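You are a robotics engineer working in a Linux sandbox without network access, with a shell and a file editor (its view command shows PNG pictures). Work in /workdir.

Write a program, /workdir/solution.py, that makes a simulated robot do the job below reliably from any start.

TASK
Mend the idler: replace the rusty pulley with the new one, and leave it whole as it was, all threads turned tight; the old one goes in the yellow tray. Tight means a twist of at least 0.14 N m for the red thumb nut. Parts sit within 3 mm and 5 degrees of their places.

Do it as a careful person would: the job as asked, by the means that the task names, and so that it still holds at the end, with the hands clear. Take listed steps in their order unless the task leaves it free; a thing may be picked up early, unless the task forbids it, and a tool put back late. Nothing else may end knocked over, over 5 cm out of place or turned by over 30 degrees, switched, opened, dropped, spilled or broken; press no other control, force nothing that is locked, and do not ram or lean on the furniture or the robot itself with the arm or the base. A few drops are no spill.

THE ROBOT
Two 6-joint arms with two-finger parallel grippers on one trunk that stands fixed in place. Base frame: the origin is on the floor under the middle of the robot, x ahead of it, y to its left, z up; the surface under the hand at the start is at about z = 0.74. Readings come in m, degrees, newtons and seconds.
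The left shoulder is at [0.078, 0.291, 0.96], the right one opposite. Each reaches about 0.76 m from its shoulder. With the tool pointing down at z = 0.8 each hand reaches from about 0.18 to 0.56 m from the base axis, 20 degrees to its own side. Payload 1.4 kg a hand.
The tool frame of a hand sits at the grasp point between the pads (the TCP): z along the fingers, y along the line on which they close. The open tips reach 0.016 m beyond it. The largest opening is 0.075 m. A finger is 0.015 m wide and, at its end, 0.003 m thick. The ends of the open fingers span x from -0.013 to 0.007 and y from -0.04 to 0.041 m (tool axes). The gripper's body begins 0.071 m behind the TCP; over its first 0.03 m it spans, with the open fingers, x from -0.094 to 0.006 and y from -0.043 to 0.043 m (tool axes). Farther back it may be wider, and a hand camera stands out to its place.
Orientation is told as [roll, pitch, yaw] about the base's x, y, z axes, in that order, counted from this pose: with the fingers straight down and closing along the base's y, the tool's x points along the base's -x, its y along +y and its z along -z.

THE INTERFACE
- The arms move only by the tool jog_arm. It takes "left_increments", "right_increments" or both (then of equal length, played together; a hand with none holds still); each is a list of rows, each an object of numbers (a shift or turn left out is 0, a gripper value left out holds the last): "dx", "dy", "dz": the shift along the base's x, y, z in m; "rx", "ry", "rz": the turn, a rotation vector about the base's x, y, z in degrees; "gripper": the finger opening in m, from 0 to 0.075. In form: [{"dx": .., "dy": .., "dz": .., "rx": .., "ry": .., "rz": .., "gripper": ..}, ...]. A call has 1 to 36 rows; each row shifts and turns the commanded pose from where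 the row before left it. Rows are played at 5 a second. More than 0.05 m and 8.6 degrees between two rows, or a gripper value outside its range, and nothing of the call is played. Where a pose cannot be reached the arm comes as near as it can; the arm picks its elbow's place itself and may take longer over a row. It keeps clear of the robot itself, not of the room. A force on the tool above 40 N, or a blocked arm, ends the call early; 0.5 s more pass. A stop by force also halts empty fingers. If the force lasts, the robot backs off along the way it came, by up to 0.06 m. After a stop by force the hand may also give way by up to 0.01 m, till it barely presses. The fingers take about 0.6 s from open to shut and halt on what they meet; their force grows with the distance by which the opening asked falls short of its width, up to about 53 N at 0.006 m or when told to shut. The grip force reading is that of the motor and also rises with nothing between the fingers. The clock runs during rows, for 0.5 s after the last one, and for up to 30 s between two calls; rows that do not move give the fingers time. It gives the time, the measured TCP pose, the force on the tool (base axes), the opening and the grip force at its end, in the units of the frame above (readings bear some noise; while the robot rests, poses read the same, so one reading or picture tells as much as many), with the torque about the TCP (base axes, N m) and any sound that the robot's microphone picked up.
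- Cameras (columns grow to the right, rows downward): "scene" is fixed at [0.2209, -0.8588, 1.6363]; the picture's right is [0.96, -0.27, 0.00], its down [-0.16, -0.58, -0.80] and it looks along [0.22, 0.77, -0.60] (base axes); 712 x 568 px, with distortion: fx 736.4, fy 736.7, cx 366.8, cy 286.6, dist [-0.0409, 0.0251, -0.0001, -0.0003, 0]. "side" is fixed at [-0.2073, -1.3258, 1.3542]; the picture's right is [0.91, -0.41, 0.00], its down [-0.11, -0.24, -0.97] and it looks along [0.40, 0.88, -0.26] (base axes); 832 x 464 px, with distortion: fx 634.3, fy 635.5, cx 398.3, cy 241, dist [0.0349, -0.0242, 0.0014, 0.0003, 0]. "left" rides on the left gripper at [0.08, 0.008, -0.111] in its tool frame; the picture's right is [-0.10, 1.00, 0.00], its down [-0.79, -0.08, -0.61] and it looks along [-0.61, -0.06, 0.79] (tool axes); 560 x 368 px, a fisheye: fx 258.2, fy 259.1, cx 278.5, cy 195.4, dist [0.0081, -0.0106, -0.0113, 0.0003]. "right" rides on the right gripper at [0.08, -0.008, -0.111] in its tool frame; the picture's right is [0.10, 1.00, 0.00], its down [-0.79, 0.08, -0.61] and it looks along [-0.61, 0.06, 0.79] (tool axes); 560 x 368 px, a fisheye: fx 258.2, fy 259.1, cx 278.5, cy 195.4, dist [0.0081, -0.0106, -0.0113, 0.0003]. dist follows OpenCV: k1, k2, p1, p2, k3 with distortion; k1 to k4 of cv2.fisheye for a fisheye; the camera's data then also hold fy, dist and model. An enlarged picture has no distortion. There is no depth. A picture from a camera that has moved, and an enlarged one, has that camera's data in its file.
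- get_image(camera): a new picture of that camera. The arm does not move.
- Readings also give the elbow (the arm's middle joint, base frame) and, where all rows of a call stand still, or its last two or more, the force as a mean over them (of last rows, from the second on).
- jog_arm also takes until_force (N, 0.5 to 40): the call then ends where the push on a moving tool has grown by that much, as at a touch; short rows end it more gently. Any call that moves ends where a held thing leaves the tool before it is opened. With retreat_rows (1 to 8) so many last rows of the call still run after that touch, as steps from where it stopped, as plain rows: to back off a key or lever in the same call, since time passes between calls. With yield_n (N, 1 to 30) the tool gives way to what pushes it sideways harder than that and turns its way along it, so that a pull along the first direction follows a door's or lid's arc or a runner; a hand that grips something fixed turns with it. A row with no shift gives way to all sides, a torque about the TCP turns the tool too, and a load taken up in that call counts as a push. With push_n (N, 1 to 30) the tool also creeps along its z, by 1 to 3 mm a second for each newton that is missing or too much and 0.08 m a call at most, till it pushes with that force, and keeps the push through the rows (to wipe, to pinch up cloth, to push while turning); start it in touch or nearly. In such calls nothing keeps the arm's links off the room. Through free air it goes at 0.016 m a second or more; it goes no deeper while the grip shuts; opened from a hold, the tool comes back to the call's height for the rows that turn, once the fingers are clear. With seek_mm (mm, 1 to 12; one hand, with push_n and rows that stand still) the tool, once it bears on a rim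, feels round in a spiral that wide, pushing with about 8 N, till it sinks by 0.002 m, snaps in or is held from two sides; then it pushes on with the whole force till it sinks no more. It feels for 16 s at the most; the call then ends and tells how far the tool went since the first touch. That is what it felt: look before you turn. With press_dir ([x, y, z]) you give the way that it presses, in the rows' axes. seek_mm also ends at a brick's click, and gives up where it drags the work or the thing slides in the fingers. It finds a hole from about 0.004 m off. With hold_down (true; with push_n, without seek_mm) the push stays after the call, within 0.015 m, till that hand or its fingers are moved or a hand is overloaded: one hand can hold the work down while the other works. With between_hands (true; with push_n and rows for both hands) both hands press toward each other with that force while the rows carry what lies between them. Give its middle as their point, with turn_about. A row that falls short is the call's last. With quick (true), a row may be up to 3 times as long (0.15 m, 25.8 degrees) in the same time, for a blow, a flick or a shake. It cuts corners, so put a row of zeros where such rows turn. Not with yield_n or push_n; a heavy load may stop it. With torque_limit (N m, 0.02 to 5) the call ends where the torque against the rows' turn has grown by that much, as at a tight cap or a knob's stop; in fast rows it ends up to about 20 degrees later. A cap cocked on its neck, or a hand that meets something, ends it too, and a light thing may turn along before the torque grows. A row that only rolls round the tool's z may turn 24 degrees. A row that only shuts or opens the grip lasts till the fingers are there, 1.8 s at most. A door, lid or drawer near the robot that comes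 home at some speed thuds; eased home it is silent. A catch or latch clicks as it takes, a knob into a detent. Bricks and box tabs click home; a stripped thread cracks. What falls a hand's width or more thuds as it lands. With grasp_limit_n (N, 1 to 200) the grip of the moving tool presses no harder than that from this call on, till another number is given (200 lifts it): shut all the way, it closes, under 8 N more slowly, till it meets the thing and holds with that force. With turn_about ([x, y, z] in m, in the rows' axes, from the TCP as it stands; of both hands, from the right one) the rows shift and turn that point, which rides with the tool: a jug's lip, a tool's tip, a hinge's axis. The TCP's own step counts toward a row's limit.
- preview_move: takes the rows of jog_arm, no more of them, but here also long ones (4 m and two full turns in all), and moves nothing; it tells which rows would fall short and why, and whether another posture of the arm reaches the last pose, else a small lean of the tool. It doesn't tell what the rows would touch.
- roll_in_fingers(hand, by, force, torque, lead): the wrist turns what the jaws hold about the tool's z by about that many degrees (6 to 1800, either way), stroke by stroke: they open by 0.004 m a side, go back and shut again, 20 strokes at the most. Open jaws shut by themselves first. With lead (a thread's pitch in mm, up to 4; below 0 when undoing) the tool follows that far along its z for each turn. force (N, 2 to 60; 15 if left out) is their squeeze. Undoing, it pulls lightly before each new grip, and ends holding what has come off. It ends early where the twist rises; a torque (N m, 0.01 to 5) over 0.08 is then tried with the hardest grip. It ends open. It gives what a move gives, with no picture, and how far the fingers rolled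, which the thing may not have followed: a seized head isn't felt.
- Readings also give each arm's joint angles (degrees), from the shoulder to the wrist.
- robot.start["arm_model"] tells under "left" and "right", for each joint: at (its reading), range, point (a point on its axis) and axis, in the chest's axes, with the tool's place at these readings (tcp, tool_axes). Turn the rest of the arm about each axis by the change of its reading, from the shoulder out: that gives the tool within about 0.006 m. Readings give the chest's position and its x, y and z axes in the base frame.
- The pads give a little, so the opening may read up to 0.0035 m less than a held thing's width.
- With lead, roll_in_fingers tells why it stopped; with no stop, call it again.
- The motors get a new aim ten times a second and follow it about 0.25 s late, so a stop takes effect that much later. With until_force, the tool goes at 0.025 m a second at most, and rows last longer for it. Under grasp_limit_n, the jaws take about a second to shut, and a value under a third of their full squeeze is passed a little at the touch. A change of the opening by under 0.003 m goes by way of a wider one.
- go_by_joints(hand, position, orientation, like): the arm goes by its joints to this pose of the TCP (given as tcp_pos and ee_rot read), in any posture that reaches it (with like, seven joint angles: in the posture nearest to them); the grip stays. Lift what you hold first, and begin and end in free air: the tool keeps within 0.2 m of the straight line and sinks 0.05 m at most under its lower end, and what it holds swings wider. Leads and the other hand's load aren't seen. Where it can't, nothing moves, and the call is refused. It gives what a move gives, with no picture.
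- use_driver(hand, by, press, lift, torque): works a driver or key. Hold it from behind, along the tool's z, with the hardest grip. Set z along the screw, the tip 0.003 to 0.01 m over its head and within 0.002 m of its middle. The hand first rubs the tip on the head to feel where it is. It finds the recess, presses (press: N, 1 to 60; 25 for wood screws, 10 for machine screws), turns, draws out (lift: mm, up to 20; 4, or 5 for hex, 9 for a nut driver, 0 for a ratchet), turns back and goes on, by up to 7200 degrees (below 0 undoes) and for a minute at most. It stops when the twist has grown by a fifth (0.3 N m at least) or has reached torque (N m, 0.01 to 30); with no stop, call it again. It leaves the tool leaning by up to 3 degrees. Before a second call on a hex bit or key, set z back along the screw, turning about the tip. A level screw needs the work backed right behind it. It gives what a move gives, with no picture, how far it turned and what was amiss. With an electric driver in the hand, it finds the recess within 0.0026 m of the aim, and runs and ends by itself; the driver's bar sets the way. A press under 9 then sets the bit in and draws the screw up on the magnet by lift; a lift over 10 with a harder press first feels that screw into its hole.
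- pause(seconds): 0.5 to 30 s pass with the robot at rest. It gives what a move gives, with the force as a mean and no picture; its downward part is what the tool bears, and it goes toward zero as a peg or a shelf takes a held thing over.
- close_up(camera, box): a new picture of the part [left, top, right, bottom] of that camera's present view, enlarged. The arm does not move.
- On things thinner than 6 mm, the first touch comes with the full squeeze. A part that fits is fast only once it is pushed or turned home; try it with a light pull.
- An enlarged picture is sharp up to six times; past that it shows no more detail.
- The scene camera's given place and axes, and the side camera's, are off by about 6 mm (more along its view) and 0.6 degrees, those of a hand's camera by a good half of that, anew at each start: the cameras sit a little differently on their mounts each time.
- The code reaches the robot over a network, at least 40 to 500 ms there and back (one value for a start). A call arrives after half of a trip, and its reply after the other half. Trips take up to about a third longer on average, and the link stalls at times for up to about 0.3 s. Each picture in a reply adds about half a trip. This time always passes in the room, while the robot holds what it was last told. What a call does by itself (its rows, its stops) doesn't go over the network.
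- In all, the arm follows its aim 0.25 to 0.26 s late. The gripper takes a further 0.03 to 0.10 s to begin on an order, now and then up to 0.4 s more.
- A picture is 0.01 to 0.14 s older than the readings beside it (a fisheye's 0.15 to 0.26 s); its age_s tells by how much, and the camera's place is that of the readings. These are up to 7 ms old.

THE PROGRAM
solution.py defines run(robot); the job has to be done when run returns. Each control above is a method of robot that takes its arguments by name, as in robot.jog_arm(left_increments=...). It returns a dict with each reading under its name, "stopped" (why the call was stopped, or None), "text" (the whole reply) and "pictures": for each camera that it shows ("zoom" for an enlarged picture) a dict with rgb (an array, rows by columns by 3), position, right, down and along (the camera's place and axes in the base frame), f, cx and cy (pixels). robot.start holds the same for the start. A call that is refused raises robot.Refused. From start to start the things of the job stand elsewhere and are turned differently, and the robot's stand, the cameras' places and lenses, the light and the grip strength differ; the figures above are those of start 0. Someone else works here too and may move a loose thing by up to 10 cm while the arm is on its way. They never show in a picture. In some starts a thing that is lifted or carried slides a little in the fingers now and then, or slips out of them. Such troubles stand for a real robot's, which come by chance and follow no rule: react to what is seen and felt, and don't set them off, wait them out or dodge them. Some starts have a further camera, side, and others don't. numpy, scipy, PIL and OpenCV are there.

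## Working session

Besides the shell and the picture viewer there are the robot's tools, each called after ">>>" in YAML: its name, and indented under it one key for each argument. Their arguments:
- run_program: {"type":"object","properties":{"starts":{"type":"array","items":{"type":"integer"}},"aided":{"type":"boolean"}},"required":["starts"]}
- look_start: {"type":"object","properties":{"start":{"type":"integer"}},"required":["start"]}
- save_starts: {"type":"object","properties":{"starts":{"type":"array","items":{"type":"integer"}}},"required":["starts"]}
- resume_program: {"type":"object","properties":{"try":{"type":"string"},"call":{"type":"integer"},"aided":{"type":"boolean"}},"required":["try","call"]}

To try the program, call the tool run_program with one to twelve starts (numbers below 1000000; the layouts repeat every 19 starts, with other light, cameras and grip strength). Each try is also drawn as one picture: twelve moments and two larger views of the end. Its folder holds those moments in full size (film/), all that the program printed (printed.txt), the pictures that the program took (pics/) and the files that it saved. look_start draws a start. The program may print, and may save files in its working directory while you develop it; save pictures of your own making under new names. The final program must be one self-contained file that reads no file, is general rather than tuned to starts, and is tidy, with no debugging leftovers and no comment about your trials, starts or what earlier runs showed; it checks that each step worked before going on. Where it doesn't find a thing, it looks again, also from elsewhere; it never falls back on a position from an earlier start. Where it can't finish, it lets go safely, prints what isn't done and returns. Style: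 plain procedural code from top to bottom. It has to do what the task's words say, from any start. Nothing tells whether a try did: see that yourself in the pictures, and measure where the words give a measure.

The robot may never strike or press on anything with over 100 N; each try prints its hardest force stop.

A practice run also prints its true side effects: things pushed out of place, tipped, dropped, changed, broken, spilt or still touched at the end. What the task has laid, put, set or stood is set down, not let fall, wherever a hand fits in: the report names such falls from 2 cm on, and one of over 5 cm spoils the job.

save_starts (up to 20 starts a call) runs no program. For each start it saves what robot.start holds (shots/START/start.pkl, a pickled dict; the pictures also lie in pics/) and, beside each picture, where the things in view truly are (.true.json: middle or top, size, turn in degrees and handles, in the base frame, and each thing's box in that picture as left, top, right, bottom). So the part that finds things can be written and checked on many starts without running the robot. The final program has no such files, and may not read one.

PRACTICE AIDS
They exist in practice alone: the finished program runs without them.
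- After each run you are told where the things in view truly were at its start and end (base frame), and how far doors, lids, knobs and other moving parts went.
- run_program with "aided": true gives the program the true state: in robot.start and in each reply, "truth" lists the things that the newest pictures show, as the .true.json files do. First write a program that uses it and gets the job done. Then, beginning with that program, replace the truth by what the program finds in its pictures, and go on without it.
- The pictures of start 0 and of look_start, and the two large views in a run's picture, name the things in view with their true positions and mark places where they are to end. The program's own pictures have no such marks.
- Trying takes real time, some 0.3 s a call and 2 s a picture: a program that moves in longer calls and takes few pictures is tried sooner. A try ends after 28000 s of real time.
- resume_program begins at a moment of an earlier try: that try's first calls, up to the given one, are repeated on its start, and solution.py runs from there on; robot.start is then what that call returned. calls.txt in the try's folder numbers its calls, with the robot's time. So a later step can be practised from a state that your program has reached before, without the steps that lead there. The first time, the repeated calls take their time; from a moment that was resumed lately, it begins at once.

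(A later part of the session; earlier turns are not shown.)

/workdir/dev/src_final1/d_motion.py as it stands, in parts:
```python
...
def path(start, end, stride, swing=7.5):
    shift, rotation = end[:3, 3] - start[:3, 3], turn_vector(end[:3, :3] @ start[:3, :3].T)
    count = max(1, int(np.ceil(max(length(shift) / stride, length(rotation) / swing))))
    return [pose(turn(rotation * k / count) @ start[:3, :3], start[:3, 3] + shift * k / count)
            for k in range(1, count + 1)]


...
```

```bash
cd /workdir; sed -n 900,1240p solution.py
```

```text
    return screens(arm) + placed(IDLER_SOLIDS + solids_of(job, but, margin), view)


def survey(job, arm, thing):
    """Takes a picture of the table, notes where it is bare, and gives its tints at the height of the thing."""
    picture, view = overview(arm), inverse(camera(arm))
    seen = apply(view, GROUND + min(0.7 * thing.height, 12) * UP)
    tints = tints_at(picture, seen) - arm.table_tint
    shown = ~np.isnan(tints[..., 0])
    shown[shown] = ~hidden(seen[shown], np.zeros(3), [solid + [0, 0, 0, 2] for solid in blinds(job, arm, view, thing)])
    job.bare[shown] = coloured(tints, 'bare')[shown]
    return np.where(shown[..., None], tints, np.nan)


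def likely_places(tints, thing):
    """The poses, best first, at which a patch of the thing's colour and size lies on free ground."""
    own = coloured(tints, thing.colour)
    evidence = own.astype('f4') - (~own & (coloured(tints, 'bare') | coloured(tints, 'yellow')))
    cells, yaws, scores = level_grid((-90, 91), (-90, 91)), [0] if thing.round else range(0, 180, 6), []
    for yaw in yaws:
        beyond = (abs(cells @ yawed(yaw))[..., :2] - thing.patch).max(-1)
        core, rim = beyond < 0, (beyond > 9) & (beyond < 18)
        kernel = cv2.GaussianBlur(core / core.sum() - rim / rim.sum(), (0, 0), 0.5 + min(thing.patch) / 20)
        scores.append(cv2.filter2D(evidence, -1, kernel, borderType=cv2.BORDER_CONSTANT))
    score, places = np.max(scores, axis=0), []
    while len(places) < 4 and score.max() > 1.05:
        cell = np.unravel_index(score.argmax(), score.shape)
        yaw = yaws[np.argmax([layer[cell] for layer in scores])]
        place = pose(yawed(yaw + 180 * (yawed(yaw)[:, 0] @ thing.hint[:3, 0] < 0)), GROUND[cell])
        places.append((length((place - thing.hint)[:2, 3]) / 1500 - score[cell], place))
        score[length(GROUND - GROUND[cell]) < 22 + max(thing.patch)] = 0
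    return [place for _, place in sorted(places, key=lambda entry: entry[0])]


def fit_tray(tray, tints, eye, guess):
    """Moves the tray's silhouette from a guessed pose till it covers what is yellow; tells whether it then does."""
    near = length(GROUND - guess[:3, 3]) < 130
    ground = eye + (GROUND[near] + 12 * UP - eye) * eye[2] / (eye[2] - 12)
    evidence = coloured(tints[near], 'yellow') - 1.0 * coloured(tints[near], 'bare')

    def covered(frame):
        return evidence[hidden(ground, eye, placed([TRAY_BULK], frame))]

    def best_of(frames):
        return max(frames, key=lambda frame: covered(frame).sum())
    moves, fits = np.indices((3, 3, 3)).reshape(3, -1).T - 1, [guess, guess @ pose(yawed(90))]
    for step in (12, 8, 5, 3, 2):
        fits = [best_of(fit @ pose(yawed(yaw), [x, y, 0]) for x, y, yaw in step * moves) for fit in fits]
    best = best_of(fits)
    found = covered(best).mean() > 0.55
    tray.frame = best if found else tray.frame
    return found


def postures(part, expected):
    """Groups of ways in which a part may be turned: as expected and, once handled, the other way up or tipped."""
    if not part.handled:
        return [[expected]]
    if not part.round:
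        leans = [[0, pitch, 0] for pitch in (8, 16, 28, 42)] + [[roll, 0, 0] for roll in (20, 40)]
        return [[yawed(yaw) @ expected for yaw in (0, -6, 6, -12, 12)],
                [yawed(heading(expected[:, 0]) + yaw) @ turn(np.multiply(s, by))
                 for yaw in range(-24, 25, 8) for by in leans for s in (1, -1)]]
    sideways = [yawed(yaw) @ turn([90, 0, 0]) for yaw in range(0, 360, 6)]
    propped = [yawed(yaw) @ turn([roll, 0, 0]) for roll in (30, 60, 120, 150) for yaw in range(0, 360, 20)]
    if part.threaded:
        return [[expected], [expected @ turn([180, 0, 0])], sideways, propped]
    return [[expected], sideways[:len(sideways) // 2], propped[:len(propped) // 2]]


def see_part(job, arm, part, groups, within, view):
    """The pose in which an enlarged picture shows a part, or None; the first group of guessed poses is favoured."""
    expected = view @ groups[0][0]
    picture = close_up(arm, apply(expected, part.box + np.sign(part.box - part.box.mean(0)) * 0.7 * within))
    spread, grain = [4, 4, 4, 2, 2, 1e-3 if part.round else 4], max(0.6, expected[2, 3] / 350)
    screening, best = blinds(job, arm, view, part), (0.55, None)
    for guesses in groups:
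        finalists = 4 if guesses is groups[0] else 8
        seen = [view @ guess for guess in guesses]
        frame, quality = match_shape(picture, part, seen, within, spread, screening, grain, finalists)
        frame = inverse(view) @ frame
        unexpected, collar_up = guesses is not groups[0], lean(frame) > 180 - TIPPED
        best = max(best, (quality - 0.08 * unexpected + 0.16 * collar_up, frame), key=lambda fit: fit[0])
    return best[1]


def see_lying(job, arm, part, guess):
    """Looks closely at a part that should lie loose near a pose; tells whether it does."""
    eye, middle = camera(arm)[:3, 3], middle_of(part, guess)
    middles = [middle + depth * (middle - eye) / length(middle - eye) for depth in (0, -7, 7)]
    groups = [[centred(part, rotation, middle) for rotation in group for middle in middles]
              for group in postures(part, guess[:3, :3])]
    frame = see_part(job, arm, part, groups, 20, inverse(camera(arm)))
    if frame is None:
        return False
    middle, level = middle_of(part, frame), abs(wrapped(lean(frame), 180)) < TIPPED
    if level:
        frame = centred(part, yawed(heading(frame[:, 0])) @ turn([180 * (frame[2, 2] < 0), 0, 0]), middle)
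    sight, clearance = middle - eye, apply(frame, part.box)[:, 2].min() - TRAY_FLOOR * over_tray(job, middle)
    propped = distance_to(IDLER_SOLIDS + solids_of(job, part), apply(frame, part.outline(1e3 * UP)[:, :3])).min() < 6
    if propped and clearance > 0.035 * length(sight):
        part.frame = frame
    elif abs(clearance) < 0.045 * length(sight) and (level or propped or part.round and abs(lean(frame) - 90) < TIPPED):
        part.frame = shifted(frame, -sight * clearance / sight[2])
    else:
        return False
    return True


def see_on_stud(job, arm, part):
    """Looks closely at a part that should be on its stud, at any height; tells whether it is."""
    guesses = [shifted(part.seat, height * UP) for height in np.arange(0, STUD_TOP + 2 - part.seat[2, 3], 3)]
    frame = see_part(job, arm, part, [guesses], 5, take_bearings(job, arm))
    if frame is not None:
        part.frame = frame
    return frame is not None


def look_for(job, arm, thing):
    """Looks for a thing on the table from where the hand is; tells whether it was found."""
    tints, eye = survey(job, arm, thing), camera(arm)[:3, 3]
    twins = [other.frame for other in job.things
             if other is not thing and other.colour == thing.colour and other.frame is not None]
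    for place in likely_places(tints, thing):
        if any(length((place - twin)[:3, 3]) < 20 for twin in twins):
            continue
        if fit_tray(thing, tints, eye, place) if thing is job.tray else see_lying(job, arm, thing, place):
            return True
    return False


def overlooking(arm, point, side):
    """The tool's pose from which the hand's camera overlooks the table round a point."""
    foot, yaw = apply(arm.base, arm.shoulder) * [1, 1, 0], outward(arm, point)
    reach = np.clip(distance_from(arm, point) - 70, 205, 400)
    return hand_pose(foot + yawed(yaw)[:, 0] * reach + 200 * UP, yaw + side, (reach - 205) / 10)


def viewpoints(job, near):
    """The arms and poses from which to look over the table, beginning near a point."""
    for side in (0, 40, -40):
        for point in [near, *sorted(VIEWPOINTS, key=lambda point: length(point - near))]:
            views = [(arm, overlooking(arm, point, side)) for arm in ([job.arm] if job.arm.load else job.workers)]
            arm, view = min(views, key=lambda entry: distance_from(entry[0], point) + 200 * (entry[0] is not job.arm)
                            + 4 * shortfall(*entry))
            if shortfall(arm, view) < 50 and not failures(arm, view):
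                yield arm, view


def locate(job, thing):
    """Looks for a thing from one place after another, beginning near where it was last."""
    forget(thing)
    if thing is not job.tray and length((thing.hint - thing.seat)[:2, 3]) < 25:
        travel(job.arm, hand_pose(thing.seat[:3, 3] * [1, 1, 0] + 125 * UP, outward(job.arm, thing.seat[:3, 3]), 28))
        if see_on_stud(job, job.arm, thing):
            return
    for arm, view in viewpoints(job, thing.hint[:3, 3]):
        use(job, arm)
        travel(arm, view, 190)
        if look_for(job, arm, thing):
            return
    raise Stuck(f'the {thing.name} is not found')


# ---------------------------------------------------------------- choosing how to hold and where to put

SPARE_OPENING = 18.0
HOVER = 40.0
EASY_REACH = 520.0
LEAST_TILT, MOST_TILT = -35.0, 44.0


def levelling_tilt(grasp):
    """The tilt of the hand at which a part so held is upright."""
    return np.degrees(np.arctan2(-grasp[0, 2], -grasp[2, 2]))


def grasps(part):
    """The ways to hold a part, as its pose in the tool's frame, each with what speaks against it.

    A tipped part is best held so that tilting the hand sets it upright, or at least turns it most of the way.
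    """
    if lean(part.frame) < TIPPED:
        return [(inverse(hand_pose(part.grip * UP, yaw, tilt)), abs(tilt - 22) / 8 + 20 * (tilt < 10))
                for tilt in (22, 12, 31, 40, 47, 0, -8) for yaw in ([0] if part.round else [0, 180])]
    point, holds = middle_of(part, part.frame), []
    point[2] = max(point[2], apply(part.frame, part.box)[:, 2].min() + 9.5)
    for yaw in heading(part.frame[:, 2 * part.round]) + np.array([0, 180]):
        for tilt in (MOST_TILT, 25, 5, -15, -30):
            rotation = hand_pose(point, yaw, tilt)[:3, :3]
            grasp = inverse(pose(rotation, point - rotation @ [1.5, 0, 10])) @ part.frame
            holds.append((grasp, abs(levelling_tilt(grasp) - np.clip(levelling_tilt(grasp), LEAST_TILT, MOST_TILT))))
    return holds


def stance(job, arm, part, frame, grasp, any_heading=False):
    """The cost and the pose of the tool that best holds a part by this grasp at this place."""
    solids = [TABLE_SOLID] + IDLER_SOLIDS + solids_of(job, part)
    hand, rim, options = hand_points(part.width + SPARE_OPENING), apply(frame, ring(9, part.height, 8)[:, :3]), []
    for yaw in range(0, 360, 12) if any_heading or part.round and abs(frame[2, 2]) > 0.98 else [0]:
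        tool = pose(yawed(yaw) @ frame[:3, :3], frame[:3, 3]) @ inverse(grasp)
        if abs(aside(arm, tool)) >= 100:
            continue
        points = apply(tool, hand)
        gaps = np.array([distance_to([solid], points).min() for solid in solids])
        if gaps.min() > 0.3:
            cells = ((points[points[:, 2] < 40] - GROUND[0, 0])[:, :2] / CELL).astype(int)
            column, row = cells.clip(0, np.subtract(job.bare.shape[::-1], 1)).T
            cramped, clutter = (10 - gaps[1:]).clip(0).max(), (~job.bare[row, column]).sum() / 40
            unseen = hidden(rim, (tool @ arm.mount)[:3, 3] + HOVER * UP, solids[1:]).mean()
            options.append((abs(aside(arm, tool)) / 30 + cramped + clutter + 6 * unseen + failures(arm, tool), tool))
    for cost, tool in sorted(options, key=lambda option: option[0]):
        if shortfall(arm, tool) < 0.3 and shortfall(arm, shifted(tool, HOVER * UP)) < 3:
            return cost, tool
    return np.inf, None


def tool_for(job, arm, part, frame, grasp, any_heading=False):
    tool = stance(job, arm, part, frame, grasp, any_heading)[1]
    if tool is None:
        raise Mishap('the hand does not fit there')
    return tool


def tray_spots(job):
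    """Poses in the tray, beginning with its middle."""
    return [job.tray.frame @ pose(LEVEL, [x, y, TRAY_FLOOR]) for y in (0, 12, -12) for x in (0, 20, -20)]


def table_spots(job, part, wish):
    """Poses on the bare table with room round them for the part and the fingers, beginning near the wished place."""
    taken = distance_to(IDLER_SOLIDS + solids_of(job), GROUND.reshape(-1, 3) + 7 * UP).reshape(job.bare.shape) < 6
    free = cv2.morphologyEx(job.bare.astype('u1'), cv2.MORPH_CLOSE, np.ones((3, 3))) * ~taken
    room = CELL * cv2.distanceTransform(np.pad(free, 1), cv2.DIST_L2, 5)[1:-1, 1:-1] - part.box[:, 0].max()
    cost = length((GROUND - wish)[..., :2]) + 10 * (35 - room).clip(0) + 3 * (abs(GROUND[..., 1] - 90) - 55).clip(0)
    cost[room < 12], spots = np.inf, []
    while len(spots) < 16 and cost.min() < np.inf:
        spots.append(pose(LEVEL, GROUND[np.unravel_index(cost.argmin(), cost.shape)]))
        cost[length(GROUND - spots[-1][:3, 3]) < 30] = np.inf
    return spots


def choose_spot(job, arm, part, grasp, spots):
    """The cost and the pose of the first spot that suits the hand well, or else of the best one."""
    options = [(np.inf, None)]
    for spot in spots:
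        options.append((stance(job, arm, part, spot, grasp, True)[0], spot))
        if options[-1][0] < 6:
            break
    return min(options, key=lambda option: option[0])


def plan(job, part, place):
    """The arm and the grasp for taking a part to a place, or to the table if it is tipped or needs a change of grip."""
    options, place = [(np.inf, None, None, None)], place if lean(part.frame) < TIPPED else 'table'
    ends = part.frame, {'idler': part.seat, 'tray': job.tray.frame, 'table': part.frame}[place]
    for arm in sorted(job.workers, key=lambda arm: arm is not job.arm):
        stretch = max(0, *(distance_from(arm, end[:3, 3]) - EASY_REACH for end in ends))
        for grasp, effort in grasps(part):
            effort += 15 * (arm is not job.arm) + stretch / 3
            if all(effort < option[0] for option in options):
                effort += stance(job, arm, part, part.frame, grasp)[0]
            if all(effort < option[0] for option in options):
                onward = (stance(job, arm, part, part.seat, grasp)[0] if place == 'idler' else
                          choose_spot(job, arm, part, grasp, tray_spots(job))[0] if place == 'tray' else 0)
                options.append((effort + min(onward, 100), arm, grasp, place if onward < 100 else 'table'))
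    return min(options, key=lambda option: option[0])[1:]


# ---------------------------------------------------------------- taking and putting

def see_load(arm):
    """Measures how the held part sits between the fingers; tells whether it is seen clearly."""
    part, guess = arm.load, inverse(arm.mount) @ arm.grasp
    picture, spread = close_up(arm, apply(guess, part.box * 1.3), 12), [4, 4, 4, 6, 6, 1e-3 if part.round else 4]
    fingers, axis, best = screens(arm, with_load=False), inverse(arm.grasp)[:3, 1], (guess, 0.0)
    for angles, within in ((range(-4, 5, 2), 9), (range(-40, 41, 4), 16)):
        if best[1] < 0.75:
            guesses = [deeper(guess @ pose(turn(axis * angle)), depth)
                       for angle in angles for depth in (0, -2.5, 2.5, -5, 5)]
            match = match_shape(picture, part, guesses, within, spread, fingers, 0.6, 8)
            best = max(best, match, key=lambda fit: fit[1])
    if best[1] > 0.55:
        arm.grasp = arm.mount @ best[0]
    return best[1] > 0.55


def look_again(job, arm, part):
    """Makes sure, from close above, that a part is where it should be."""
    on_idler = length(part.frame[:2, 3] - part.seat[:2, 3]) < 10 and part.frame[2, 3] > part.seat[2, 3] - 5
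    if not (see_on_stud(job, arm, part) if on_idler else see_lying(job, arm, part, part.frame)):
        forget(part)
        raise Mishap('it is not where it should be')


def resting_pose(job, part):
    """A part's pose, rid of the errors of measuring it where it is known to sit square on its stud."""
    if whereabouts(job, part) != 'idler':
        return part.frame
    return shifted(part.seat, max(0, part.frame[2, 3] - part.seat[2, 3]) * UP)


def pick_up(job, arm, part, grasp):
    tool = tool_for(job, arm, part, resting_pose(job, part), grasp)
    for _ in range(4):
        travel(arm, shifted(tool, HOVER * UP), then=[grip(part.width + SPARE_OPENING), REST])
        look_again(job, arm, part)
        frame = resting_pose(job, part)
        aimed, tool = tool, tool_for(job, arm, part, frame, grasp)
        if close_to(tool, aimed, 10, 15):
            break
    else:
        raise Mishap('it does not stay where it is seen')
    descend(arm, tool)
    play(arm, [grip(0), REST], grasp_limit_n=200)
    check_grip(arm, part)
    if not lift_off(arm, part, frame):
        let_go(arm, part)
        raise Mishap('it does not come off')


def check_grip(arm, part):
    if not -5 < opening(arm) - part.width < 2.5:
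        let_go(arm, part)
        raise Mishap('the fingers did not close on it')


def lift_off(arm, part, frame):
    """Lifts a gripped part, with no more than a light pull while it is on a stud; tells whether it came."""
    forget(part)
    arm.load, arm.grasp, part.handled = part, inverse(tool_pose(arm)) @ frame, True
    height = STUD_TOP + 7 - frame[2, 3]
    if frame[2, 3] > part.seat[2, 3] - 5 and slide(arm, height, 5.5, give=5) < height - 5:
        part.frame, arm.load = frame, None
        return False
    rise(arm, 25)
    return True


def let_go(arm, part, frame=None):
    """Opens the fingers and draws them up; frame is where the part should then be."""
```

```bash
cd /workdir; sed -n 1240,1545p solution.py
```

```text
    """Opens the fingers and draws them up; frame is where the part should then be."""
    forget(part)
    part.frame, arm.load = frame, None
    play(arm, [grip(max(part.width + SPARE_OPENING, opening(arm))), REST])
    rise(arm, HOVER)


def footing(arm, least_tilt):
    """The grasp of an upright part that would stand as the held one does, once that is levelled as far as may be."""
    part, hand = arm.load, pose(hand_pose(ORIGIN, 0, np.clip(levelling_tilt(arm.grasp), least_tilt, MOST_TILT))[:3, :3])
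    box, fingers = apply(hand @ arm.grasp, part.box), apply(hand, hand_points(part.width + SPARE_OPENING))
    return inverse(hand) @ pose(LEVEL, [*box.mean(0)[:2], min(box[:, 2].min(), fingers[:, 2].min() - 1)])


def landing(job, arm, place, wish):
    """A spot for the held part in the tray or on the table, and the tool's pose for it; looks round if need be."""
    views = viewpoints(job, wish)
    while True:
        spots = tray_spots(job) if place == 'tray' else table_spots(job, arm.load, wish)
        for grasp in (footing(arm, least_tilt) for least_tilt in (LEAST_TILT, -25, 0, 20)):
            spot = choose_spot(job, arm, arm.load, grasp, spots)[1]
            if spot is not None:
                return spot, tool_for(job, arm, arm.load, spot, grasp, True)
        _, view = next(views, (arm, None))
        if view is None or place == 'tray':
            raise Mishap(f'no free spot is seen for the {arm.load.name}')
        travel(arm, view, 190)
        survey(job, arm, arm.load)


def set_down(job, arm, place):
    """Sets the held part down in the tray or on a free spot of the table."""
    part = arm.load
    spot, tool = landing(job, arm, place, part.seat[:3, 3] * [2.5, 0, 0] + [0, 90, 0])
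    for _ in range(4):
        travel(arm, shifted(tool, 110 * UP))
        if place == 'table':
            survey(job, arm, part)
        elif not look_for(job, arm, job.tray):
            locate(job, job.tray)
        see_load(arm)
        spot, tool = landing(job, arm, place, spot[:3, 3])
        if close_to(tool, arm.goal, 25, 30):
            break
    travel(arm, shifted(tool, 60 * UP))
    go(arm, shifted(tool, 8 * UP), stride=12)
    if slide(arm, -25, 2.5) < -22.5:
        raise Mishap('the table is not felt')
    part.fell = False
    let_go(arm, part, tool_pose(arm) @ arm.grasp)
    look_again(job, arm, part)


def line_up(job, arm, tool, goal):
    """Brings the held part, by sight, to a pose just over the studs; gives the tool's pose and the part's height."""
    for attempt, gain in enumerate((1, 0.7, 0.6, 0.5, 0.5, 0.5, 0.5, 0.5, 0.5)):
        approach = pose(yawed(2) @ tool[:3, :3], tool[:3, 3] + 10 * UP + 4 * yawed(outward(arm, goal[:3, 3]))[:, 1])
        go(arm, approach, shifted(tool, 4 * UP), tool, stride=6)
        if not see_load(arm):
            raise Mishap('it is not seen clearly between the fingers')
        idler = see_idler(job, arm)
        if idler is None:
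            raise Mishap('the idler is not seen clearly')
        seen = inverse(arm.mount @ idler) @ arm.grasp
        askew = np.degrees(np.cross(seen[:3, 2], UP)) if arm.load.round else turn_vector(goal[:3, :3] @ seen[:3, :3].T)
        off = goal[:3, 3] - seen[:3, 3]
        square = length(askew[:2]) < 2 and abs(askew[2]) < 1
        if square and length(off[:2]) < arm.load.leeway + 0.1 * attempt and -2.5 < off[2] < 1.5:
            return tool, seen[2, 3]
        gain = 1 if length(off) > 3 else gain
        tool = pose(turn(gain * askew) @ seen[:3, :3], seen[:3, 3] + gain * off) @ inverse(seen) @ tool
        if shortfall(arm, tool) > 2:
            raise Mishap('it sits too far askew in the fingers')
    raise Mishap('it does not come into line with the stud')


def put_on(job, arm):
    """Lowers the held part over its stud as far as it slides."""
    part = arm.load
    over = shifted(part.seat, (STUD_TOP + 2.5 - part.seat[2, 3]) * UP)
    travel(arm, shifted(tool_for(job, arm, part, part.seat, arm.grasp), (over[2, 3] - part.seat[2, 3] + 20) * UP))
    see_load(arm)
    tool = shifted(tool_for(job, arm, part, part.seat, arm.grasp), (over[2, 3] - part.seat[2, 3] + 3) * UP)
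    ahead = yawed(heading(tool[:, 1]) - 90)[:, 0]
    for search in (0, 0, 1, -1, 2, -2):
        tool, height = line_up(job, arm, tool, shifted(over, 0.8 * search * ahead))
        height += slide(arm, STUD_TOP - 5.5 - height, 4)
        if height < STUD_TOP - 2.8:
            break
    else:
        raise Mishap('it does not go over the stud')
    slide(arm, part.seat[2, 3] - height - 5, 3 if part.threaded else 4, give=2.5 if part.threaded else 3.5)
    let_go(arm, part, part.seat)
    look_again(job, arm, part)


# ---------------------------------------------------------------- turning the nuts

SQUEEZE = 36.0
TIGHT = 0.2


def sweep(arm, nut):
    """The hand's tilt and the headings, in rising order, through which this arm can turn a nut."""
    point = nut.seat[:3, 3] + (nut.grip + THREAD) * UP
    yaws = outward(arm, point) + np.arange(-70, 71, 20)
    sweeps = [(tilt, [yaw for yaw in yaws if shortfall(arm, hand_pose(point, yaw, tilt)) < 0.3])
              for tilt in (22, 28, 34, 40)]
    return max(sweeps, key=lambda entry: len(entry[1]) - entry[0] / 8)


def nut_height(job, nut):
    """Brings a hand over a nut and measures how far it is above the bridge."""
    arm = max(job.workers, key=lambda arm: min(len(sweep(arm, nut)[1]), 5) + 0.5 * (arm is job.arm))
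    tilt, yaws = sweep(arm, nut)
    if len(yaws) < 2:
        raise Stuck('no hand can turn the thumb nut')
    use(job, arm)
    travel(arm, hand_pose(nut.seat[:3, 3] + 40 * UP, np.mean(yaws), tilt), then=[grip(nut.width + SPARE_OPENING), REST])
    look_again(job, arm, nut)
    if whereabouts(job, nut) != 'idler':
        raise Mishap('it does not sit square on its stud')
    return nut.frame[2, 3] - NUT_SEAT


def spin(arm, nut, travel_by):
    """Turns a nut stroke by stroke till it has gone so far up its stud (below 0: down), or is free and in the hand."""
    undoing = travel_by > 0
    tilt, yaws = sweep(arm, nut)
    yaws = np.array(yaws if undoing else yaws[::-1])
    lead, height = (yaws - yaws[0]) / 360 * PITCH, max(nut.frame[2, 3] - NUT_SEAT, 0)

    def hand(yaw, height):
        return hand_pose(nut.seat[:3, 3] + (height + nut.grip) * UP, yaw, tilt)
    go(arm, hand(yaws[0], height + 25))
    descend(arm, hand(yaws[0], height))
    for _ in range(int(np.ceil(travel_by / lead[-1]))):
        stroke = [hand(yaw, min(height + gain, THREAD) - 1.5 * (not undoing)) for yaw, gain in zip(yaws, lead)]
        play(arm, [grip(0), *stroke, REST], quick=True, grasp_limit_n=200 if undoing else SQUEEZE)
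        check_grip(arm, nut)
        height = min(height + lead[-1], THREAD)
        if undoing and height > THREAD - 1 and lift_off(arm, nut, shifted(nut.seat, height * UP)):
            return
        play(arm, [grip(nut.width + 12), *(hand(yaw, height) for yaw in yaws[::-1]), REST], quick=True)
        take_up_lag(arm)


def unscrew(job, nut):
    height = nut_height(job, nut)
    spin(job.arm, nut, max(THREAD - height, 0) + 2.5)
    if not job.arm.load:
        raise Mishap('it does not come off its thread')


def twist_at(arm, point, yaw, tilt):
    """Turns the hand to a heading and gives the torque that it feels about the vertical through a point."""
    play(arm, [hand_pose(point, yaw, tilt), REST], quick=True)
    force, torque = (arm.base[:3, :3] @ reading(arm, name) for name in ('ft_force', 'wrist_torque'))
    return (torque + np.cross((tool_pose(arm)[:3, 3] - point) / 1000, force))[2]


def tighten(arm, nut):
    """Turns a nut in short steps till three grips in a row feel it tight; the grip slips before the thread suffers."""
    tilt, yaws = sweep(arm, nut)
    point, steps = nut.seat[:3, 3] + (nut.grip + 0.7) * UP, [yaws[-1] - 8, *yaws[-2::-1]]
    go(arm, hand_pose(point + 25 * UP, yaws[-1], tilt))
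    descend(arm, hand_pose(point, yaws[-1], tilt))
    idle = [twist_at(arm, point, yaw, tilt) for yaw in steps]
    yaw, turned, stops = steps[-1], 0, 0
    while stops < 3 and turned < 5 * 360:
        way_back = [hand_pose(point, back, tilt) for back in yaws if back > yaw]
        play(arm, [grip(nut.width + 12), *way_back, REST], quick=True)
        take_up_lag(arm)
        play(arm, [grip(0), REST], grasp_limit_n=SQUEEZE if turned < 3 * 360 else 200)
        check_grip(arm, nut)
        for yaw, friction in zip(steps, idle):
            tight = twist_at(arm, point, yaw, tilt) - friction > TIGHT
            if tight:
                break
        turned += yaws[-1] - yaw
        stops = tight * (stops * (yaw in steps[:2]) + 1)
    play(arm, [grip(nut.width + 12), REST])
    take_up_lag(arm)
    return stops == 3


def screw_down(job, nut):
    height = nut_height(job, nut)
    while height > 2.3:
        travel_by = min(height - 1.9, 2.5)
        spin(job.arm, nut, -travel_by)
        before, height = height, nut_height(job, nut)
        if travel_by > 1.5 and before - height < 0.5:
            raise Mishap('its thread does not take')
    tight = tighten(job.arm, nut)
    if abs(nut_height(job, nut)) > 1.5 or not tight:
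        raise Mishap('it is not tight on the bridge')


# ---------------------------------------------------------------- the job

def free_hand(job):
    """Sets down what the working hand still holds, and opens it; raises the other hand if that was in its way."""
    arm = job.arm
    if arm is None:
        return
    if 'meet the other arm' in arm.reply['text']:
        rise(other_arm(job, arm), 60)
    if arm.load:
        set_down(job, arm, 'table')
    elif opening(arm) < 32:
        play(arm, [grip(42), REST])


def bring(job, part, place):
    """Takes a part from wherever it is to the 'idler', the 'tray' or the 'table', and sees that it is there."""
    for _ in range(6):
        if place == 'tray' and job.tray.frame is None:
            locate(job, job.tray)
        if part.frame is None:
            locate(job, part)
        now = whereabouts(job, part)
        if now == place and not (now == 'tray' and part.fell):
            return
        if now == 'idler' and part.threaded:
            unscrew(job, part)
            set_down(job, job.arm, place)
            continue
        arm, grasp, next_place = plan(job, part, place)
        if arm is None and now == place:
            return
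        if arm is None:
            forget(part)
            raise Mishap('no hand gets at it')
        use(job, arm)
        pick_up(job, arm, part, grasp)
        if next_place == 'idler':
            put_on(job, arm)
        else:
            set_down(job, arm, next_place)
    raise Mishap(f'it does not get to the {place}')


def fit_nut(job, nut):
    bring(job, nut, 'idler')
    screw_down(job, nut)


def check_tray(job):
    locate(job, job.tray)
    locate(job, job.rusty)
    bring(job, job.rusty, 'tray')


def persist(job, name, action, arguments):
    """Does one step of the job, and begins it anew after each mishap."""
    for _ in range(8):
        try:
            free_hand(job)
            return action(job, *arguments)
        except Mishap as mishap:
            print(f'{name}: {mishap}')
            for arm in job.arms:
                arm.failed_goals.append(arm.goal)
    raise Stuck('the step failed again and again')


def clear_away(job):
    """Leaves the hand empty and out of the way; a part for which no spot is found is lowered where it is."""
    arm = job.arm
    for attempt in range(5):
        try:
            if attempt > 2 and arm.load:
                slide(arm, -250, 4)
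                let_go(arm, arm.load)
            free_hand(job)
            return withdraw(arm) if arm else None
        except (Mishap, job.robot.Refused) as trouble:
            print(f'clear away: {trouble}')


def run(robot):
    job = new_job(robot)
    first, second = job.nuts
    steps = [('find the idler', find_idler),
             ('find the rusty pulley', find_rust),
             ('find the tray', locate, job.tray),
             ('find the new pulley', locate, job.new),
             ('take the first nut off', bring, first, 'table'),
             ('take the second nut off', bring, second, 'table'),
             ('take the bridge off', bring, job.bridge, 'table'),
             ('put the rusty pulley in the tray', bring, job.rusty, 'tray'),
             ('put the new pulley on', bring, job.new, 'idler'),
             ('put the bridge on', bring, job.bridge, 'idler'),
             ('screw the first nut tight', fit_nut, first),
             ('screw the second nut tight', fit_nut, second),
             ('see that the rusty pulley is in the tray', check_tray)]
    try:
        while steps:
            name, action, *arguments = steps[0]
            persist(job, name, action, arguments)
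            steps.pop(0)
        print('The idler is mended.')
    except Exception as trouble:
        print(f'Stopped: {trouble}. Not done: {", ".join(step[0] for step in steps)}.')
    clear_away(job)
```

```bash
cd /workdir; awk '$1>=385 && $1<=553 {printf "%s:%s:%s  ", $1,$2,substr($4,1,3)} END{print ""}' runs/026_start106/calls.txt | fold -w 200; ls runs/026_start106/pics | grep png | tail -45 | tr '\n' ' '
```

```text
385:606.4:jog  386:607.4:jog  387:608.3:jog  388:609.3:jog  389:611.3:jog  390:612.8:jog  391:613.8:jog  392:615.6:jog  393:617.1:jog  394:618.1:jog  395:619.3:jog  396:623.4:jog  397:623.4:clo  398:6
23.7:clo  399:627.2:jog  400:627.2:clo  401:630.0:jog  402:631.1:jog  403:632.3:jog  404:633.8:jog  405:637.0:jog  406:637.1:clo  407:638.8:jog  408:638.8:clo  409:639.0:clo  410:641.0:jog  411:641.0:
clo  412:641.2:clo  413:642.3:jog  414:643.3:jog  415:644.3:jog  416:645.2:jog  417:646.2:jog  418:647.2:jog  419:648.3:jog  420:649.9:jog  421:649.9:clo  422:650.2:clo  423:653.8:jog  424:653.9:clo  
425:654.1:clo  426:657.1:jog  427:658.2:jog  428:659.4:jog  429:662.6:jog  430:665.4:jog  431:668.5:jog  432:671.3:jog  433:674.6:jog  434:677.4:jog  435:680.4:jog  436:683.2:jog  437:686.2:jog  438:6
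89.0:jog  439:692.1:jog  440:694.9:jog  441:697.9:jog  442:700.7:jog  443:704.8:jog  444:704.9:clo  445:705.1:clo  446:708.1:jog  447:709.3:jog  448:710.4:jog  449:713.6:jog  450:716.4:jog  451:719.4:
jog  452:722.1:jog  453:725.1:jog  454:727.9:jog  455:731.1:jog  456:733.9:jog  457:738.0:jog  458:738.0:clo  459:738.3:clo  460:741.3:jog  461:742.5:jog  462:743.8:jog  463:744.8:jog  464:745.8:jog  
465:746.7:jog  466:747.7:jog  467:748.6:jog  468:749.6:jog  469:750.6:jog  470:751.7:jog  471:754.3:jog  472:755.9:jog  473:756.8:jog  474:757.9:jog  475:758.8:jog  476:759.8:jog  477:760.8:jog  478:7
61.7:jog  479:762.7:jog  480:763.7:jog  481:766.2:jog  482:767.6:jog  483:768.6:jog  484:769.5:jog  485:770.5:jog  486:771.5:jog  487:772.4:jog  488:773.4:jog  489:774.3:jog  490:775.3:jog  491:777.9:
jog  492:779.2:jog  493:780.2:jog  494:781.4:jog  495:782.3:jog  496:783.3:jog  497:784.3:jog  498:785.2:jog  499:786.2:jog  500:787.1:jog  501:789.7:jog  502:791.3:jog  503:792.2:jog  504:793.3:jog  
505:794.3:jog  506:795.2:jog  507:796.2:jog  508:797.1:jog  509:798.1:jog  510:799.1:jog  511:801.6:jog  512:803.2:jog  513:804.2:jog  514:805.1:jog  515:806.1:jog  516:807.1:jog  517:808.0:jog  518:8
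09.0:jog  519:810.5:jog  520:811.6:jog  521:815.1:jog  522:815.2:clo  523:815.4:clo  524:818.4:jog  525:819.5:jog  526:820.7:jog  527:821.6:jog  528:822.6:jog  529:823.6:jog  530:824.5:jog  531:825.5:
jog  532:826.5:jog  533:827.4:jog  534:828.4:jog  535:831.0:jog  536:832.3:jog  537:833.3:jog  538:834.6:jog  539:836.2:jog  540:837.1:jog  541:838.5:jog  542:840.1:jog  543:841.0:jog  544:842.2:jog  
545:846.1:jog  546:846.1:clo  547:846.4:clo  548:849.1:jog  549:849.2:get  550:851.5:jog  551:851.5:get  552:851.9:clo  553:855.1:jog  
277_zoom.png 284_zoom.png 286_zoom.png 287_zoom.png 289_zoom.png 290_zoom.png 302_zoom.png 303_zoom.png 305_zoom.png 311_zoom.png 313_zoom.png 314_zoom.png 316_zoom.png 317_zoom.png 327_zoom.png 328_zoom.png 330_zoom.png 331_zoom.png 352_zoom.png 353_zoom.png 365_zoom.png 366_zoom.png 446_zoom.png 447_zoom.png 449_zoom.png 456_zoom.png 458_zoom.png 459_zoom.png 461_zoom.png 462_zoom.png 471_zoom.png 472_zoom.png 474_zoom.png 475_zoom.png 495_zoom.png 496_zoom.png 510_zoom.png 511_zoom.png 576_zoom.png 577_zoom.png 601_zoom.png 602_zoom.png 604_right.png 606_right.png 607_zoom.png 
```

```bash
cd /workdir; python3 - <<'E'
from PIL import Image, ImageDraw
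import glob, os
ds=sorted(glob.glob('runs/026_start*'), key=lambda d:int(d.split('start')[1]))
W,H=420,280
for half in (0,1):
    sheet=Image.new('RGB',(3*W,3*0+2*2*H//1),(0,0,0))
    for k,d in enumerate(ds[half*6:half*6+6]):
        zooms=sorted(glob.glob(d+'/pics/*_zoom.png'))
        rights=sorted(glob.glob(d+'/pics/*_right.png')+glob.glob(d+'/pics/*_left.png'))
        a=Image.open(zooms[-3]).convert('RGB'); b=Image.open(rights[-1]).convert('RGB')
        a.thumbnail((W,H)); b.thumbnail((W,H))
        x,y=(k%3)*W,(k//3)*2*H
        sheet.paste(a,(x,y)); sheet.paste(b,(x,y+H))
        ImageDraw.Draw(sheet).text((x+4,y+4),os.path.basename(d),fill=(255,255,0))
    sheet.save(f'dev/end026_{half}.png')
E
```

```text
(no output)
```

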